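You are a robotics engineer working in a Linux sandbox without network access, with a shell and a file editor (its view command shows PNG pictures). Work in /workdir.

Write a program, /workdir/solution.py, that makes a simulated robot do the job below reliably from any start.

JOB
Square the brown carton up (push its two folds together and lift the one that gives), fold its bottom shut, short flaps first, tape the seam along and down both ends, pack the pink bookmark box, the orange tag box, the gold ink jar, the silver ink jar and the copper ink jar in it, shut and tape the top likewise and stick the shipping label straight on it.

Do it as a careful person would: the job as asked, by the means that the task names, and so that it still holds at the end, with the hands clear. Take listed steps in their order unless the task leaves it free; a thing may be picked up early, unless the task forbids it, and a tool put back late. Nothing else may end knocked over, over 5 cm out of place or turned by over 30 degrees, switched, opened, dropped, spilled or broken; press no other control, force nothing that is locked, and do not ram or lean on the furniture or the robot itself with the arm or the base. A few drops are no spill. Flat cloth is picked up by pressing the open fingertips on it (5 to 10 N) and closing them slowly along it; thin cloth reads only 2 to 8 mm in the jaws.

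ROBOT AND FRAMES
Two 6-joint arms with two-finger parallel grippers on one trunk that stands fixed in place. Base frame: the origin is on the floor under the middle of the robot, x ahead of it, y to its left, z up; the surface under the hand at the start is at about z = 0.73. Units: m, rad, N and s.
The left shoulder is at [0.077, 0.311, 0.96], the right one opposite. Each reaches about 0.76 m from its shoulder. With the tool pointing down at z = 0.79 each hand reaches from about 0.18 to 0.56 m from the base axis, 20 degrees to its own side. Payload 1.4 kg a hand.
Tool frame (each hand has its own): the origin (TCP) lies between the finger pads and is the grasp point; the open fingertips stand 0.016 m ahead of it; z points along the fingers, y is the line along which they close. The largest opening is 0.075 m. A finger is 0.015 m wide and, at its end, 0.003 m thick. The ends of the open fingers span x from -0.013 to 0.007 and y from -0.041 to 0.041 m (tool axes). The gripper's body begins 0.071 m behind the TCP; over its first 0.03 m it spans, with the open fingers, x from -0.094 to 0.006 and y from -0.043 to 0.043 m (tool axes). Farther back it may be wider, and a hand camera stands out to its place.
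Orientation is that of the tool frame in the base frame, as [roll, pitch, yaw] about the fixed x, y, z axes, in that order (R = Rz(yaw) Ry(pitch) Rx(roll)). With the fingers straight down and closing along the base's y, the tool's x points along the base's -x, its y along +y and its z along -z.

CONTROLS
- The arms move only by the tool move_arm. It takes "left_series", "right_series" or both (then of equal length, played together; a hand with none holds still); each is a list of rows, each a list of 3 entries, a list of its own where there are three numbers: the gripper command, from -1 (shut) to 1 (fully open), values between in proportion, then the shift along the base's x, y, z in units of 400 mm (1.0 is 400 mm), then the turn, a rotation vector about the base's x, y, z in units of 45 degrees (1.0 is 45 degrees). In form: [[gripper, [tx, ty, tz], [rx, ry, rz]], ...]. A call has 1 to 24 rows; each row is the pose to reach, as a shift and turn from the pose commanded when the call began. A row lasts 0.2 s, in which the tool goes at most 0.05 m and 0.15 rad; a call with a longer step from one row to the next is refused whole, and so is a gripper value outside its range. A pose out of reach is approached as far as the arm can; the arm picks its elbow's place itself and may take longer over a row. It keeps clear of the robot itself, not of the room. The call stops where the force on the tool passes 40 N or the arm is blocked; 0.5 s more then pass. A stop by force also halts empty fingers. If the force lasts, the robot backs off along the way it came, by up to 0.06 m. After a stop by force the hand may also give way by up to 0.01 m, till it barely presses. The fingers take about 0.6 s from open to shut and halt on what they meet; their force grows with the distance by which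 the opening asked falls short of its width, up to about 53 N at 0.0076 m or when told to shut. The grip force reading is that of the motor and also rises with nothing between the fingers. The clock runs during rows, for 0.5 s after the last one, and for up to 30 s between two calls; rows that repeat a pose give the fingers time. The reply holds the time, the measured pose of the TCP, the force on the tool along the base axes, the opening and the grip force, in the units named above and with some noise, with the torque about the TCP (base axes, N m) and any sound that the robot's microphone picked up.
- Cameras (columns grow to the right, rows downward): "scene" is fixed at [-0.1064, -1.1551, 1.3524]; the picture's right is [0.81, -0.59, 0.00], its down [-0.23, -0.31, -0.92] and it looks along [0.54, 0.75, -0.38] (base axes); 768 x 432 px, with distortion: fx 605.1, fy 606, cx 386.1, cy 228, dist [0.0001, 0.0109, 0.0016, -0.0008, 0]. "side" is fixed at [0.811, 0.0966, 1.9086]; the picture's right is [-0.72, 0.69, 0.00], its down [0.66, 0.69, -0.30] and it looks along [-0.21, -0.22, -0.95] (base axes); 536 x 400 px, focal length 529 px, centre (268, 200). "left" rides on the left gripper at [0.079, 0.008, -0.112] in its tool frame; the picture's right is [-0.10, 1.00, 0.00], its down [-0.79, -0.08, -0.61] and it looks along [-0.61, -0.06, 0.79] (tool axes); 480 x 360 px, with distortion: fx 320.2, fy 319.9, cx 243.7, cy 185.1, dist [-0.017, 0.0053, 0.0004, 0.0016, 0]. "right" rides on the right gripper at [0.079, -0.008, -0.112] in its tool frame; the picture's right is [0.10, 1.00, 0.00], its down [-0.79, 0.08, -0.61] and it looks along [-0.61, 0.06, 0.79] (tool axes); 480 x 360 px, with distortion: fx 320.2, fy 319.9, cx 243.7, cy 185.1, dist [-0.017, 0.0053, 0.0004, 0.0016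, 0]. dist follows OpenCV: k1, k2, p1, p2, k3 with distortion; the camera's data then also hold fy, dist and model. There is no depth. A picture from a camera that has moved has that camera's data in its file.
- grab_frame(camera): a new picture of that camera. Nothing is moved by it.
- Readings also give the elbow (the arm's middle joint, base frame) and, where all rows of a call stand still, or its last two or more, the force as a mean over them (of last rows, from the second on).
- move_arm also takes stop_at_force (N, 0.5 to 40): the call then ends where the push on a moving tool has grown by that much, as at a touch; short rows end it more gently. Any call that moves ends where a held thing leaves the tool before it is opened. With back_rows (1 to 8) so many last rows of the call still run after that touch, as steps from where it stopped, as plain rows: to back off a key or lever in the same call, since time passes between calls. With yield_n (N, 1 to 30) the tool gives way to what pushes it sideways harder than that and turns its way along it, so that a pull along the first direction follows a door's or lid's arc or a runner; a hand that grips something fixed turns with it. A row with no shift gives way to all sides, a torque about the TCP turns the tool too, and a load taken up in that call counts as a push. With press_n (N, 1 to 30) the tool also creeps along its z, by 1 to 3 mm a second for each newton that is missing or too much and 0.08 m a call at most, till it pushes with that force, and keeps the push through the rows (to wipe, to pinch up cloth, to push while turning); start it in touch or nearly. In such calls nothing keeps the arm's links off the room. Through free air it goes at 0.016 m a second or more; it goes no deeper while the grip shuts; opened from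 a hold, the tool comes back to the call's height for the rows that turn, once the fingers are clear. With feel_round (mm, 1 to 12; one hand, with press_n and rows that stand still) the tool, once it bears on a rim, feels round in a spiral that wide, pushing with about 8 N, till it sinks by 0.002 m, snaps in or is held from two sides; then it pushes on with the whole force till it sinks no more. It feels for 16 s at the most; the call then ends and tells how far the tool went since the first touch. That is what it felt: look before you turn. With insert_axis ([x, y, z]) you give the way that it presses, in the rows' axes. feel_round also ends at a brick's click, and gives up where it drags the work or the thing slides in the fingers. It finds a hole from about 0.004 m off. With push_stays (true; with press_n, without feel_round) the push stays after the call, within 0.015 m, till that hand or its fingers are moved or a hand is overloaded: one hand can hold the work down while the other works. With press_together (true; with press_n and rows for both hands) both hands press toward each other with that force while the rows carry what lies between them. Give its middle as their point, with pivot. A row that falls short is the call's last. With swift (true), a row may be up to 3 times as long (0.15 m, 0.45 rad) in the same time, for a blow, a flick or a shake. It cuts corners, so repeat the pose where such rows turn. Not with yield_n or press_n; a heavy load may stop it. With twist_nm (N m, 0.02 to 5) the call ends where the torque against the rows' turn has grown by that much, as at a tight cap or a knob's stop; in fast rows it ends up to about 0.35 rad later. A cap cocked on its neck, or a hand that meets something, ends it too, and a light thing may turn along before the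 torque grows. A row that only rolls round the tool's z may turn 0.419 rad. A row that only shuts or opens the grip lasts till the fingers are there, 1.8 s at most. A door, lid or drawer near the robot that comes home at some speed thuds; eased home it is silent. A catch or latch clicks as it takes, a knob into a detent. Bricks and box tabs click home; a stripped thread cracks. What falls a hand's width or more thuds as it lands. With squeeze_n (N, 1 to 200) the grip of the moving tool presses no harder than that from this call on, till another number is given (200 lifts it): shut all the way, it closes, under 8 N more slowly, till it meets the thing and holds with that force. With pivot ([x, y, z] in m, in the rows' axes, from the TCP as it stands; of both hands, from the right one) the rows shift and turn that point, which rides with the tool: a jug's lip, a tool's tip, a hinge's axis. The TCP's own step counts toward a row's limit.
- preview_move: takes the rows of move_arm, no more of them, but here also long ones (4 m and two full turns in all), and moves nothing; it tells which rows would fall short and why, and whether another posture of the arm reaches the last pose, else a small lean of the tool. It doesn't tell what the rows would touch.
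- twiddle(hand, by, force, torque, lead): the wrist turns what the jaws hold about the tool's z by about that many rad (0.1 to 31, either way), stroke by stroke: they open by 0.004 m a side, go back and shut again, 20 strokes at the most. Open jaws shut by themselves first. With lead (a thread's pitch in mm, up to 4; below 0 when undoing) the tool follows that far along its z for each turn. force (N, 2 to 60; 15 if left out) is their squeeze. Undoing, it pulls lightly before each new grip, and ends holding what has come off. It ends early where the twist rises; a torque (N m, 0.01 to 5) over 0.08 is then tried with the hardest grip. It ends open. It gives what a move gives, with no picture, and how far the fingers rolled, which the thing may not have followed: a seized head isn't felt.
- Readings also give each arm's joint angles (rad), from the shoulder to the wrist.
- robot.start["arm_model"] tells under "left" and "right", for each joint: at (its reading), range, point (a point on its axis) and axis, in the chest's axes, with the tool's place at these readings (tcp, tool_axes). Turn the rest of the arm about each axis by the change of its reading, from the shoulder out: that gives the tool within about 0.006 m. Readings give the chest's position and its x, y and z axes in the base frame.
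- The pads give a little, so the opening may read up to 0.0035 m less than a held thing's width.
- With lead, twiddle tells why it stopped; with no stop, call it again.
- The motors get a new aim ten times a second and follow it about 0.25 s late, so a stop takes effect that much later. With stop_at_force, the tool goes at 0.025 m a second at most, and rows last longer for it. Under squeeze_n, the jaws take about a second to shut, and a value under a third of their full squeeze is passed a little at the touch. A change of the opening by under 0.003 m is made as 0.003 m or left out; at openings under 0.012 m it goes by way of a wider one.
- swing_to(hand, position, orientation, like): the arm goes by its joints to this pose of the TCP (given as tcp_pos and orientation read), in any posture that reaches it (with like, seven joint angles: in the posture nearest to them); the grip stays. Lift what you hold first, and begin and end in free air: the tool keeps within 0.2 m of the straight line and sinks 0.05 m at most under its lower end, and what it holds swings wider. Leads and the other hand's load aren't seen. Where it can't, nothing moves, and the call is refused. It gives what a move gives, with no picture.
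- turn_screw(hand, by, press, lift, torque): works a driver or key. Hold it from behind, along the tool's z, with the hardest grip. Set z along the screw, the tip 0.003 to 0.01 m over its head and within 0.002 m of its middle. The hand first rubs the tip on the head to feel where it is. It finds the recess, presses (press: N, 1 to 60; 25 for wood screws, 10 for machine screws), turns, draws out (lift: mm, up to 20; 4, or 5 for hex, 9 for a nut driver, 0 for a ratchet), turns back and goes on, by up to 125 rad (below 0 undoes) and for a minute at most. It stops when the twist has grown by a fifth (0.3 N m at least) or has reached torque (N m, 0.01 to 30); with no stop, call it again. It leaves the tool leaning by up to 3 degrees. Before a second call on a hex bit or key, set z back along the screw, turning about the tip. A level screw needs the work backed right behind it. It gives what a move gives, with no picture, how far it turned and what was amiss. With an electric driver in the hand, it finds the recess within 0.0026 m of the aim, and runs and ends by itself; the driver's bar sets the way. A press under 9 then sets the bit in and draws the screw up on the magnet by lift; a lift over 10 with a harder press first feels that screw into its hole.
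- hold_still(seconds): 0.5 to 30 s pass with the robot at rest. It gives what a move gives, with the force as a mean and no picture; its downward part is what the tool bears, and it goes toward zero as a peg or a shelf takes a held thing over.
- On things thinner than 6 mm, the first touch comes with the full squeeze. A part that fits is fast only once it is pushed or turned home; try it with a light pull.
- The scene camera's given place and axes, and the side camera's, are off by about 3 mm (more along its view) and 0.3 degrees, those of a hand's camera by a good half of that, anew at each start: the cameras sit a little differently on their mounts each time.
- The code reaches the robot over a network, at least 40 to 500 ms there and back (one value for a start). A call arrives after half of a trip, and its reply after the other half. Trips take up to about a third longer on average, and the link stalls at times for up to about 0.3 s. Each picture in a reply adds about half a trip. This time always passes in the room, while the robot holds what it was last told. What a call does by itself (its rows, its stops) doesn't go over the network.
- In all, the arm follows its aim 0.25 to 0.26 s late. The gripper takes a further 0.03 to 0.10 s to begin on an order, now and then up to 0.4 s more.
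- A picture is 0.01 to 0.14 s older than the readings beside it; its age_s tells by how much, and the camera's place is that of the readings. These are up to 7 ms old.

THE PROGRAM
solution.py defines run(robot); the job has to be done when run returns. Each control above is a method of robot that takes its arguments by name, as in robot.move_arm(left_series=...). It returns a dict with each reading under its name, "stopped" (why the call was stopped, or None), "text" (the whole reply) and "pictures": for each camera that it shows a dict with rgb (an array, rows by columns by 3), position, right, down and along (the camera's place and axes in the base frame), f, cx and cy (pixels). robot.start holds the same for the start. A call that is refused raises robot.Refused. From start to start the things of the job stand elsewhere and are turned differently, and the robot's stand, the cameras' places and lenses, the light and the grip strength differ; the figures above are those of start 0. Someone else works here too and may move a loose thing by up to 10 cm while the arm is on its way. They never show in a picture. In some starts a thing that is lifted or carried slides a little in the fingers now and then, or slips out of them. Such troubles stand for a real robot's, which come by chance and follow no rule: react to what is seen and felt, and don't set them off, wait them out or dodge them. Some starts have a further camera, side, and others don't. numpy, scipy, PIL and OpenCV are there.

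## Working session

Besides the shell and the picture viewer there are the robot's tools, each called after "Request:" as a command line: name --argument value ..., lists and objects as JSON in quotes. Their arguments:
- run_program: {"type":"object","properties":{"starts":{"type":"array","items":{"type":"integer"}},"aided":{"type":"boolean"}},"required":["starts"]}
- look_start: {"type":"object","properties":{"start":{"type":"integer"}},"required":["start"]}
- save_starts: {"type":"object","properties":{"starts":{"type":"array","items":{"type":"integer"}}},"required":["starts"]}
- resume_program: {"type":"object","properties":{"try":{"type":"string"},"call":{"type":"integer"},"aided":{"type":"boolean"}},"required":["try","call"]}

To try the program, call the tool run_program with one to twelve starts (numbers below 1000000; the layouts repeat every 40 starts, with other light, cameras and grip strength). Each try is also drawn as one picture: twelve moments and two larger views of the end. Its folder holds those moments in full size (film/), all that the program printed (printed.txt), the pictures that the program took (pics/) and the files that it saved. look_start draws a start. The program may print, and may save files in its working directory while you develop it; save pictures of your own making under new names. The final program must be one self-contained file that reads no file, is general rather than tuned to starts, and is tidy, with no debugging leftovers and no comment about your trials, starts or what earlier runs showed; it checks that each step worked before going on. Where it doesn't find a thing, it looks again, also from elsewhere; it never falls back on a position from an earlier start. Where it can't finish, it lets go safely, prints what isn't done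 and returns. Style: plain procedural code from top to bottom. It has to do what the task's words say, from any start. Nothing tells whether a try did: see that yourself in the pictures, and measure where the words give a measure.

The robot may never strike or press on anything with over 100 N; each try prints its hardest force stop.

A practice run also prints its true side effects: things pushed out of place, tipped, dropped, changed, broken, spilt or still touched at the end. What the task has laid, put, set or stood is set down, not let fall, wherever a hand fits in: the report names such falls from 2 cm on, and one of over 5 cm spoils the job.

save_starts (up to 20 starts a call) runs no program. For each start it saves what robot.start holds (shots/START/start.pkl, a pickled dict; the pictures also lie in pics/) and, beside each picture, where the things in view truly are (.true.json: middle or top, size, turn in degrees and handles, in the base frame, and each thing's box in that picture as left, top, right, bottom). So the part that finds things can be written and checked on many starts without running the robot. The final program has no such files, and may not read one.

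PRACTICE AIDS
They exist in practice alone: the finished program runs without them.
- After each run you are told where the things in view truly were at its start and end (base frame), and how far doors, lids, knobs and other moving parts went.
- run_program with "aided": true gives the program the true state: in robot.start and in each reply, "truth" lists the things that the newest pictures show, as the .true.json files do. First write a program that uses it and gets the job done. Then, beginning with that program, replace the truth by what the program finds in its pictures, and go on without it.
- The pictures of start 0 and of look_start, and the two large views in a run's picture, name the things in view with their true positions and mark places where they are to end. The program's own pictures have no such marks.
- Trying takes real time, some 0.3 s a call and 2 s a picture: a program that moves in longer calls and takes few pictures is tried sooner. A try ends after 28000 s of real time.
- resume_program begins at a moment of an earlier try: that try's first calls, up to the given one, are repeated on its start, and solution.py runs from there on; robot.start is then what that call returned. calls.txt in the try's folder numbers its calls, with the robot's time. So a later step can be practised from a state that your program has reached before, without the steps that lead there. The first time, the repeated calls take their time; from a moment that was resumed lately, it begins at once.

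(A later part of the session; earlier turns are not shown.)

```bash
cd /workdir && wc -l src/*.py exp/*.py && cat m.sh r.sh && cat src/main.py exp/full.py exp/common.py src/dbg.py
```

```text
   590 src/base.py
    75 src/carton.py
    74 src/dbg.py
   213 src/flaps.py
   201 src/gun.py
   126 src/label.py
    74 src/main.py
   189 src/pack.py
   264 src/see.py
   230 src/square.py
   142 src/survey.py
   263 src/things.py
   111 src/turn.py
    10 exp/a1.py
     7 exp/a10.py
    10 exp/a2.py
    16 exp/a3.py
    33 exp/a4.py
    13 exp/a5.py
    13 exp/a6.py
    14 exp/a7.py
     8 exp/a8.py
    20 exp/a9.py
    19 exp/c1.py
    10 exp/c2.py
    53 exp/common.py
    23 exp/e1.py
    36 exp/e2.py
    19 exp/e3.py
    35 exp/e4.py
    23 exp/e5.py
    27 exp/f1.py
    63 exp/fs.py
     8 exp/full.py
    13 exp/g1.py
    28 exp/g2.py
    20 exp/g3.py
    26 exp/oor.py
    20 exp/p1.py
    23 exp/pf.py
     8 exp/res.py
    25 exp/s1.py
    10 exp/s2.py
    15 exp/s3.py
    37 exp/s4.py
    44 exp/s5.py
    43 exp/s6.py
    38 exp/s7.py
    40 exp/s8.py
    49 exp/s9.py
     7 exp/sq.py
    32 exp/sq_edge.py
    37 exp/sq_t.py
     8 exp/sqx.py
    10 exp/t1.py
    22 exp/tp.py
    72 exp/view.py
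  3639 total
#!/bin/bash
cd /workdir; ./mk.sh src/base.py src/dbg.py src/carton.py exp/common.py $(for f in see things survey square turn flaps gun pack label main; do [ -f src/$f.py ] && echo src/$f.py; done) exp/$1.py
#!/bin/bash
# r.sh run n first last : builds a program that resumes there with these steps
cd /workdir; cat > exp/res.py <<E


TRIES = ${5:-2}


def run(robot):
    resume(robot, '$1', $2)
    work(STEPS[$3:$4])
E
./m.sh res


# ---------------------------------------------------------------- the job

def let_go():
    """Puts back what the hands hold, frees them from the carton and parks them."""
    for hand in HANDS[::-1]:
        S['point'][hand] = TIP
        name, at = S['taken'].get(hand, (None, None))
        if name is None or width(hand) < 0.01:
            let_off(hand)
            name = None
            grip(hand, min(width(hand) + 0.015, 0.075) if width(hand) > 0.001 else 0, squeeze_n=200)
        try:
            if 'carton' in S and np.linalg.norm((tip(hand) - S['carton']['middle'])[:2]) < 0.2:
                if not name:
                    withdraw(hand, 0.015 * EZ - 0.05 * goal(hand)[1][:, 2])
                withdraw(hand, max(corners(plates(S['carton']))[:, 2].max() + 0.03 - tip(hand)[2], 0.01) * EZ)
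            else:
                withdraw(hand, 0.03 * EZ)
        except Trouble:
            push(**{hand: 0 * EZ})
        if name:
            travel(hand, shifted(at, 0.04 * EZ))
            go(hand, at, step=0.008)
            grip(hand, min(width(hand) + 0.02, 0.075))
            let_off(hand)
            note(name, S['at'][name])
            withdraw(hand, 0.05 * EZ)
    for hand in HANDS:
        park(hand)


def put_gun_back():
    shift_gun(S['home'])
    for hand in HANDS:
        park(hand)


STEPS = ([('finding the things', survey, ()), ('squaring the carton up', square_up, ()), ('standing it on its top', stand, (0,)),
          ('shutting and taping the bottom', seal, (0,)), ('turning the carton over', stand, (1,))]
         + [('packing the ' + TITLES[name], pack, (name,)) for name in SIZES]
         + [('shutting and taping the top', seal, (1,)), ('taking the label', take_label, ()), ('laying the label on', lay_label, ()),
            ('pressing the label on', press_label, ()), ('putting the tape gun back', put_gun_back, ())])


def attempt(what, step, arguments):
    """Tries a step several times, letting go after each failure. Tells whether it was done."""
    for S['attempt'] in range(TRIES):
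        try:
            log('STEP', what, S.get('n'), S['last'].get('t'))
            step(*arguments)
            mark(what)
            return True
        except (Trouble, S['robot'].Refused) as trouble:
            print('While %s: %s.' % (what, trouble))
            log('TROUBLE', S.get('n'), trouble)
        for _ in range(3):
            try:
                let_go()
                break
            except (Trouble, S['robot'].Refused) as trouble:
                print('While letting go: %s.' % trouble)
        if S['taken']:
            break
    return False


def work(steps):
    for i, step in enumerate(steps):
        if not attempt(*step):
            print('Not done: %s.' % '; '.join(what for what, _, _ in steps[i:]))
            return
    print('The carton is packed, taped and labelled.')


TRIES = 6


def run(robot):
    begin(robot)
    work(STEPS)


SIDES = ('front', 'left', 'back', 'right')
NAMES = {'pink': 'pink bookmark box', 'orange': 'orange tag box', 'gold': 'gold ink jar', 'silver': 'silver ink jar', 'copper': 'copper ink jar'}

def yawed(deg):
    return rot(EZ, deg)

def truth_carton(t):
    """the carton in its own labelling, from the truth"""
    c = S.get('own') or carton([0, 0, 0], np.eye(3), 2, np.zeros(8))
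    c = carton([0, 0, 0], np.eye(3), c['opened'], c['flaps'].copy())
    for n, s, o in (('back', -1, 180), ('left', 1, 0), ('right', 1, 0)):
        if 'brown carton %s wall' % n in t: c['opened'] = o + s * t['brown carton %s wall' % n]['now']
    names = ['brown carton %s wall' % s for s in SIDES] + ['brown carton %s %s flap' % (s, e) for e in ('bottom', 'top') for s in SIDES]
    names[0] = 'brown carton'
    for k in range(8):
        if names[4 + k] in t: c['flaps'][k] = t[names[4 + k]]['now']
    P, Q = [], []
    for i, (n, b) in enumerate(zip(names, plates(c))):
        if n in t:
            P.append(b[0]); Q.append(t[n]['centre'])
            if i > 3: P.append(hinge(c, i - 4)[0]); Q.append(t[n]['pivot'])
    if len(P) < 4: return None
    P, Q = np.array(P), np.array(Q)
    R = Rotation.align_vectors(Q - Q.mean(0), P - P.mean(0))[0].as_matrix()
    c.update(axes=R, middle=Q.mean(0) - R @ P.mean(0))
    S['own'] = c
    return c

def true_x(name, t=None):
    t = S.get('seen', {}) if t is None else t
    if name == 'flat':
        c = truth_carton(t)
        return None if c is None else vec(*c['middle'][:2], bearing(c['axes'][:, 0]))
    full = {'gun': 'red tape gun', 'label': 'shipping label', **NAMES}.get(name)
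    if full in t:
        x = t[full]; p = vec(*x['centre'])
        if name == 'gun': p = p + yawed(x['yaw']) @ vec(.039, .005, 0)
        return vec(p[0], p[1], x['yaw'] + (90 if name == 'label' else 0))

def error(name, x):
    t = true_x(name)
    return '' if t is None else 'ERR %.0f %.0f %.0f' % (*(1000 * (x - t)[:2]), 0 if name in JARS else wrap(x[2] - t[2], 360 if name in ('gun', 'flat') else 180))

def judge(c, found, i, views):
    t = truth_carton(S.get('fresh', {}))
    text = ''
    if t is not None:
        flip = np.diag(c['axes'].T @ t['axes']).round()
        text = 'ERR %s rot %s open %.0f flaps %s' % ((1000 * (c['middle'] - t['middle'])).round(0), np.degrees(rotvec(c['axes'] @ t['axes'].T)).round(0), c['opened'] - t['opened'], t['flaps'].round(0))
    log('  see #%d' % S.get('n', 0), i, [v['name'][:2] for v in views], 'found %.2f' % found, (1000 * c['middle']).round(0), 'yaw %.0f open %.0f' % (bearing(c['axes'][:, 0]), c['opened']), c['flaps'].round(0), text)
    return c
import pickle
REC = open('rec.pkl', 'wb')
LOG = open('log.txt', 'w')
np.set_printoptions(precision=4, suppress=True, linewidth=200, legacy='1.25')


def log(*a):
    print(*a, file=LOG, flush=True)


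def slim(r):
    return {k: v for k, v in r.items() if k != 'pictures'}


def dump(*a):
    pickle.dump(a, REC)
    REC.flush()


def mine():
    return {k: v for k, v in S.items() if k not in ('robot', 'last', 'axes', 'n', 'cache', 'seen', 'fresh')}


def trace(r, plan):
    S['n'] = S.get('n', 0) + 1
    S['fresh'] = {}
    dump('move', S['n'], slim(r), mine(), list(plan))
    for h in plan:
        g, G = goal(h)
        log('  #%d %s' % (S['n'], h[0]), (tip(h) * 1000).round(0), 'e', ((tip(h) - g - G @ S['point'][h]) * 1000).round(0), 'F', np.round(r[h + '_wrist_force']), 'w%.1f/%.0f' % (1000 * r[h + '_gripper_width'], r[h + '_finger_force']), (r['stopped'] or '')[:70])
    for line in r['text'].split('\n'):
        if not line.startswith(('t:', 'stop', 'left_', 'right_', 'chest', 'left joints', 'right joints')) and line:
            log('     !', line)


def truth():
    t = S['last'].get('truth') or []
    t = t['things'] if isinstance(t, dict) else t
    return {x['name']: x for x in t}


def wait(t):
    S['n'] = S.get('n', 0) + 1
    S['last'] = S['robot'].hold_still(seconds=t)


def mark(name):
    wait(0.5)
    dump('move', S['n'], slim(S['last']), mine(), [])
    log('MARK', name, S['n'])


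def resume(robot, run, n):
    begin(robot)
    f = open('/workdir/runs/%s/rec.pkl' % run, 'rb')
    while True:
        try:
            r = pickle.load(f)
        except EOFError:
            break
        if r[0] == 'move' and r[1] <= n:
            S.update(r[3])
    S['n'] = n
    log('resumed', run, n, robot.start.get('t'))



def grab(name):
    S['n'] = S.get('n', 0) + 1
    r = S['robot'].grab_frame(camera=name)
    S['last'] = {**S['last'], **slim(r)}
    S.setdefault('seen', {}).update(truth()); S.setdefault('fresh', {}).update(truth())
    dump('snap', S['n'], name, r['pictures'][name], slim(S['last']), r.get('truth'), {h: np.copy(S['fault'][h]) for h in HANDS}, mine())
    return r['pictures'][name]
```

```bash
cd /workdir && cat src/gun.py
```

```text
# ---------------------------------------------------------------- the tape gun

ROLLER, ROLLER_RADIUS = vec(0.104, -0.051, 0), 0.012
GUN_BALLS = np.array([[0, 0, 0, 0.056], [0.104, -0.051, 0.013, 0.014], [0.104, -0.051, -0.013, 0.014], [0.08, -0.035, 0, 0.024]]
                     + [[x, -0.025, 0, 0.018] for x in (-0.125, -0.15, -0.175)])


def lying_gun(x):
    """The gun's frame: the roll's middle, x along the handle to the nose, z along the roll's axis."""
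    return placed(x, TABLE + 0.029)


def gun_hold(side, slant, tilt=0):
    """The tool's pose on the handle, in the gun's frame; its camera is toward the nose where side is 1."""
    return tip_at(vec(-0.08, -0.025, 0) - 0.016 * rot(EX, tilt) @ EZ, rot(EX, tilt) @ rot(EY, -slant) @ frame(-EZ, side * EX))


def gun_at(roller, toward, lean):
    """The gun in use: its handle leans from upright by lean, toward the end where the tape is torn off."""
    G = rot(cross(toward, EZ), lean) @ np.stack([-EZ, toward, cross(toward, EZ)], 1)
    return roller - G @ ROLLER, G


def beyond(outer, inner):
    """The frame in which inner is the pose that outer is in the base frame."""
    R = outer[1] @ inner[1].T
    return outer[0] - R @ inner[0], R


def grasp_gun(side, slant, tilt=0):
    """Takes the gun by its handle and lifts it a little, unless it has been moved. Taken with a tilt, it comes to lie square in the fingers."""
    open_to('right', 0.05)
    travel('right', shifted(within(lying_gun(S['at']['gun']), gun_hold(side, slant, tilt)), 0.055 * EZ))
    settle('right', tries=1)
    if not recheck('gun', 'right'):
        return False
    start = within(lying_gun(S['at']['gun']), gun_hold(side, slant, tilt))
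    go('right', shifted(start, 0.015 * EZ), step=0.02)
    go('right', start, step=0.005)
    settle('right', tries=1)
    must(0.015 < grip('right', 0, rows=5, squeeze_n=200) < 0.028 + abs(tilt) / 4000, 'the fingers missed the tape gun')
    S['hold'], S['taken']['right'] = beyond((np.zeros(3), np.eye(3)), gun_hold(side, slant)), ('gun', start)
    S['held']['right'] = np.c_[S['hold'][0] + GUN_BALLS[:, :3] @ S['hold'][1].T, GUN_BALLS[:, 3]]
    S['load']['right'] = np.r_[S['hold'][0] + S['hold'][1] @ vec(-0.01, -0.015, 0), 4.5]
    S['things'].pop('gun')
    must(go('right', shifted(start, (0.04 + abs(tilt) / 1000) * EZ), step=0.015), 'the tape gun slipped from the fingers')
    return True


def drop_gun(x):
    """Lays the gun down at a place and turn."""
    end = beyond(lying_gun(x), S['hold'])
    travel('right', shifted(end, 0.04 * EZ))
    go('right', shifted(end, 0.012 * EZ), step=0.02)
    S['load']['right'] = np.zeros(4)
    go('right', end, step=0.004)
    grip('right', 0.05)
    let_off('right')
    go('right', shifted(end, 0.055 * EZ))
    note('gun', x)


def shift_gun(x):
    """Brings the gun to a place and turn, unless it lies about there; where no one hold will do for the whole turn, in stages."""
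    if 'gun' not in S['things']:
        seek('gun', [picture(name) for name in S['fixed']])
    for _ in range(6):
        now, boxes, ways = S['at']['gun'], obstacles('gun')[1:], []
        turn = wrap(x[2] - now[2])
        if np.linalg.norm((now - x)[:2]) < 0.02 and abs(turn) < 8:
            return
        for extra, rest in [(0, 0)] + [(15 + abs(rest) / 10, rest) for rest in range(-120, 121, 20) if 0 < abs(rest) < abs(turn) - 10]:
            there = lying_gun(x - rest * EZ)
            if not rest or (gaps(there[0] + GUN_BALLS[:, :3] @ there[1].T, boxes) - GUN_BALLS[:, 3]).min() > 0.02:
                for hold in [(side, slant, tilt) for side in (-1, 1) for slant in (-30, -15, 0, 12, 22, 32, 45) for tilt in range(-30, 31, 10)]:
                    ends = within(lying_gun(now), gun_hold(*hold)), within(there, gun_hold(*hold[:2]))
                    ways.append((extra + abs(hold[1] - 22) / 30 + abs(hold[2]) / 3, [shifted(end, rise * EZ) + (hold, rest) for end in ends for rise in (0.005, 0.055)]))
        way, cost = easiest('right', ways, boxes, 0.05)
        log('shift gun', 'cost %.1f' % cost, way[0][2:])
        if cost > 80:
            del S['things']['gun']
            raise Trouble('the tape gun is out of reach')
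        if grasp_gun(*way[0][2]):
            drop_gun(x - way[0][3] * EZ)
            recheck('gun', 'right')
    raise Trouble('the tape gun does not come to lie where it should')


def gun_rest():
    """Where the gun lies between its uses, so that it can be taken the right way round for taping."""
    places = [vec(max(0.45 - nearer, S['edge'] + 0.08), min(-0.56 + nearer, bench()[0][1] - 0.31), 45) for nearer in np.arange(0, 0.07, 0.01)]
    return max(places, key=lambda x: min(room('right', *shifted(within(lying_gun(x), gun_hold(1, 22)), 0.055 * EZ)), 0.2))


def roller_to(place, lean, force, **kw):
    along = seam(S['carton'], 0)[1]
    if not go('right', beyond(gun_at(place, along, lean), S['hold']) + (force,), **kw):
        raise Trouble('the tape gun was stopped')
    return tip('right') - place


def roll_face(start, ahead, into, stations):
    """Rolls along a face of the carton through stations of distance, lean and force. Gives the start anew, on the face as it was felt."""
    for gone, lean, force in stations:
        sunk = roller_to(start + gone * ahead, lean, force * into, step=0.012) @ into
        log('     off %.0f' % (1000 * gone), (1000 * (tip('right') - start - gone * ahead) @ shaft(S['carton'])[0]).round(0))
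        must(sunk < 0.025, 'the tape gun has left the carton')
        start = start + np.sign(sunk) * np.clip(abs(sunk) - 0.003, 0, 0.008) * into
    return start


def round_edge(edge, ahead, into, lean, force, fall, clear):
    """Creeps on till the roller sinks round an edge by fall, or is clear of it, and gives the start on the next face.
    Close to the edge it presses only with this force, since the soft arm leaps round it and a long leap tears the tape."""
    for gone in np.arange(-0.018, 0.036, 0.0045):
        close = (tip('right') - edge) @ ahead > -0.015
        sunk = roller_to(edge + gone * ahead, lean, (force if close else 4.5) * into, step=0.012) @ into
        past = (tip('right') - edge) @ ahead
        log('     edge %.0f past %.0f sunk %.0f' % (1000 * gone, 1000 * past, 1000 * sunk), close)
        if sunk > fall or past > clear:
            return edge + past * ahead + ROLLER_RADIUS * into
    raise Trouble('the tape gun did not come round the carton\'s edge')


def tape(end):
    """One stroke: up the far wall, along the seam and down the near wall, where the tape is torn off."""
    must(grasp_gun(1, 22) or grasp_gun(1, 22), 'the tape gun keeps moving')
    middle, along = seam(S['carton'], end)
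    S['point']['right'] = S['hold'][0] + S['hold'][1] @ ROLLER
    across = cross(EZ, along)
    start = middle + (LONG / 2 + CARD + ROLLER_RADIUS) * along + 0.004 * across - 0.055 * EZ
    travel('right', beyond(gun_at(start + 0.045 * along + 0.06 * EZ, along, 0), S['hold']))
    roller_to(start + 0.03 * along - 0.006 * EZ, -10, 0 * EZ, step=0.02)
    settle('right', tries=1)
    roller_to(start + 0.01 * along - 0.004 * EZ, -10, 0 * EZ, step=0.008, rest=0)
    start = roll_face(start, EZ, -along, [(0.004, -10, 5), (0.019, -10, 5)])
    S['heard'] = ''
    start = roll_face(start, EZ, -along, [(0.031, -10, 5)])
    start = round_edge(start + 0.055 * EZ, EZ, -along, -9, 2.2, 0.015, 0.015)
    start = roll_face(start + 0.003 * across, -along, -EZ, [(0.007, -3, 5), (0.016, 0, 8), (0.035, 8, 8), (0.07, 10, 8), (0.113, 12, 8)])
    lift_off('left', 0.03 * EZ - 0.01 * along)
    stroke = [beyond(gun_at(middle - s * along + z * EZ, along, lean), S['hold']) for s, z, lean in ((0, 0.012, 12), (0.06, 0.012, 32), (0.12, 0.012, 50), (0.13, -0.06, 54))]
    bear('left', [middle + s * along + 0.058 * across for s in (-0.045, -0.03, -0.015)], 16, [joints('right', *pose) for pose in stroke])
    mark('steady')
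    start = roll_face(start, -along, -EZ, [(0.143, 23, 8), (0.173, 35, 8), (0.198, 45, 7)])
    start = round_edge(start - (LONG + 0.005) * along, -along, -EZ, 47, 4, 0.007, 1)
    torn = 'snap' in S['heard']
    for depth, lean in ((0.009, 50), (0.015, 53), (0.025, 54), (0.037, 54), (0.05, 54)):
        miss = roller_to(start - depth * EZ, lean, 5 * along, step=0.012)
        log('     near', depth, (1000 * miss @ shaft(S['carton'])[0]).round(0), 'F', (S['last']['right_wrist_force'] @ shaft(S['carton'])[0]).round(0))
    start = start - depth * EZ
    roller_to(start - 0.004 * along, 54, 0 * EZ, rest=0)
    go('right', shifted(goal('right'), 0.015 * EZ - 0.046 * along), step=0.008)
    go('right', shifted(goal('right'), 0.09 * EZ))
    lift_off('left')
    S['point']['right'] = TIP
    log('heard', S['heard'].replace('None', ''))
    park('left')
    drop_gun(gun_rest())
    must(not torn, 'the tape tore')


def tape_shows(view, at, along, across):
    """Whether a strip as wide as the tape stands out by its hue near a place on the carton; None where the view does not show that place."""
    points = at + np.arange(-24, 25)[:, None] * 0.002 * across + vec(-0.004, 0, 0.004)[:, None, None] * along
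    hue = np.where(in_sight(view, points[1], []), sample(view['hues'], pixels(view, points)[0]).mean(0) @ vec(1.3, 0.7), np.nan)
    rises = np.array([[np.mean(hue[m + side * np.arange(5, 10)] - hue[m + side * np.arange(14, 19)]) for side in (-1, 1)] for m in range(18, 31)])
    return max(rises.min(1).max(), (-rises).min(1).max()) > 0.09 if np.isfinite(rises).all() else None


def check_tape(end):
    """Looks at the seam and at both ends of the carton, each with the nearer hand."""
    (middle, along), views = seam(S['carton'], end), [picture('scene')]
    across = cross(EZ, along)
    for hand, out in (('right', along), ('left', -along)):
        open_to(hand, 0.075)
        aim_camera(hand, middle + LONG / 2 * out - 0.02 * EZ, -out - 0.8 * EZ, 0.27)
        views.append(picture(hand))
        park(hand)
        wall = [tape_shows(views[-1], middle + (LONG / 2 + CARD) * out - depth * EZ, EZ, across) for depth in (0.018, 0.032)]
        log('  tape wall', hand, wall)
        must(False not in wall, 'the tape does not run down both ends')
    top = [tape_shows(view, middle + s * along, along, across) for view in views for s in np.linspace(-0.09, 0.09, 7)]
    log('  tape top', top)
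    must(top.count(True) >= top.count(False), 'the tape does not cover the seam')


def seal(end):
    """Folds the end that is up shut and tapes it."""
    flaps = range(4 * end, 4 * end + 4)
    if S['carton']['flaps'][flaps].max() >= 25:
        view_carton(flaps)
    shift_gun(gun_rest())
    stand(end, 1.2)
    fold_flaps(end)
    mark('shut')
    tape(end)
    view_carton()
    check_tape(end)
```

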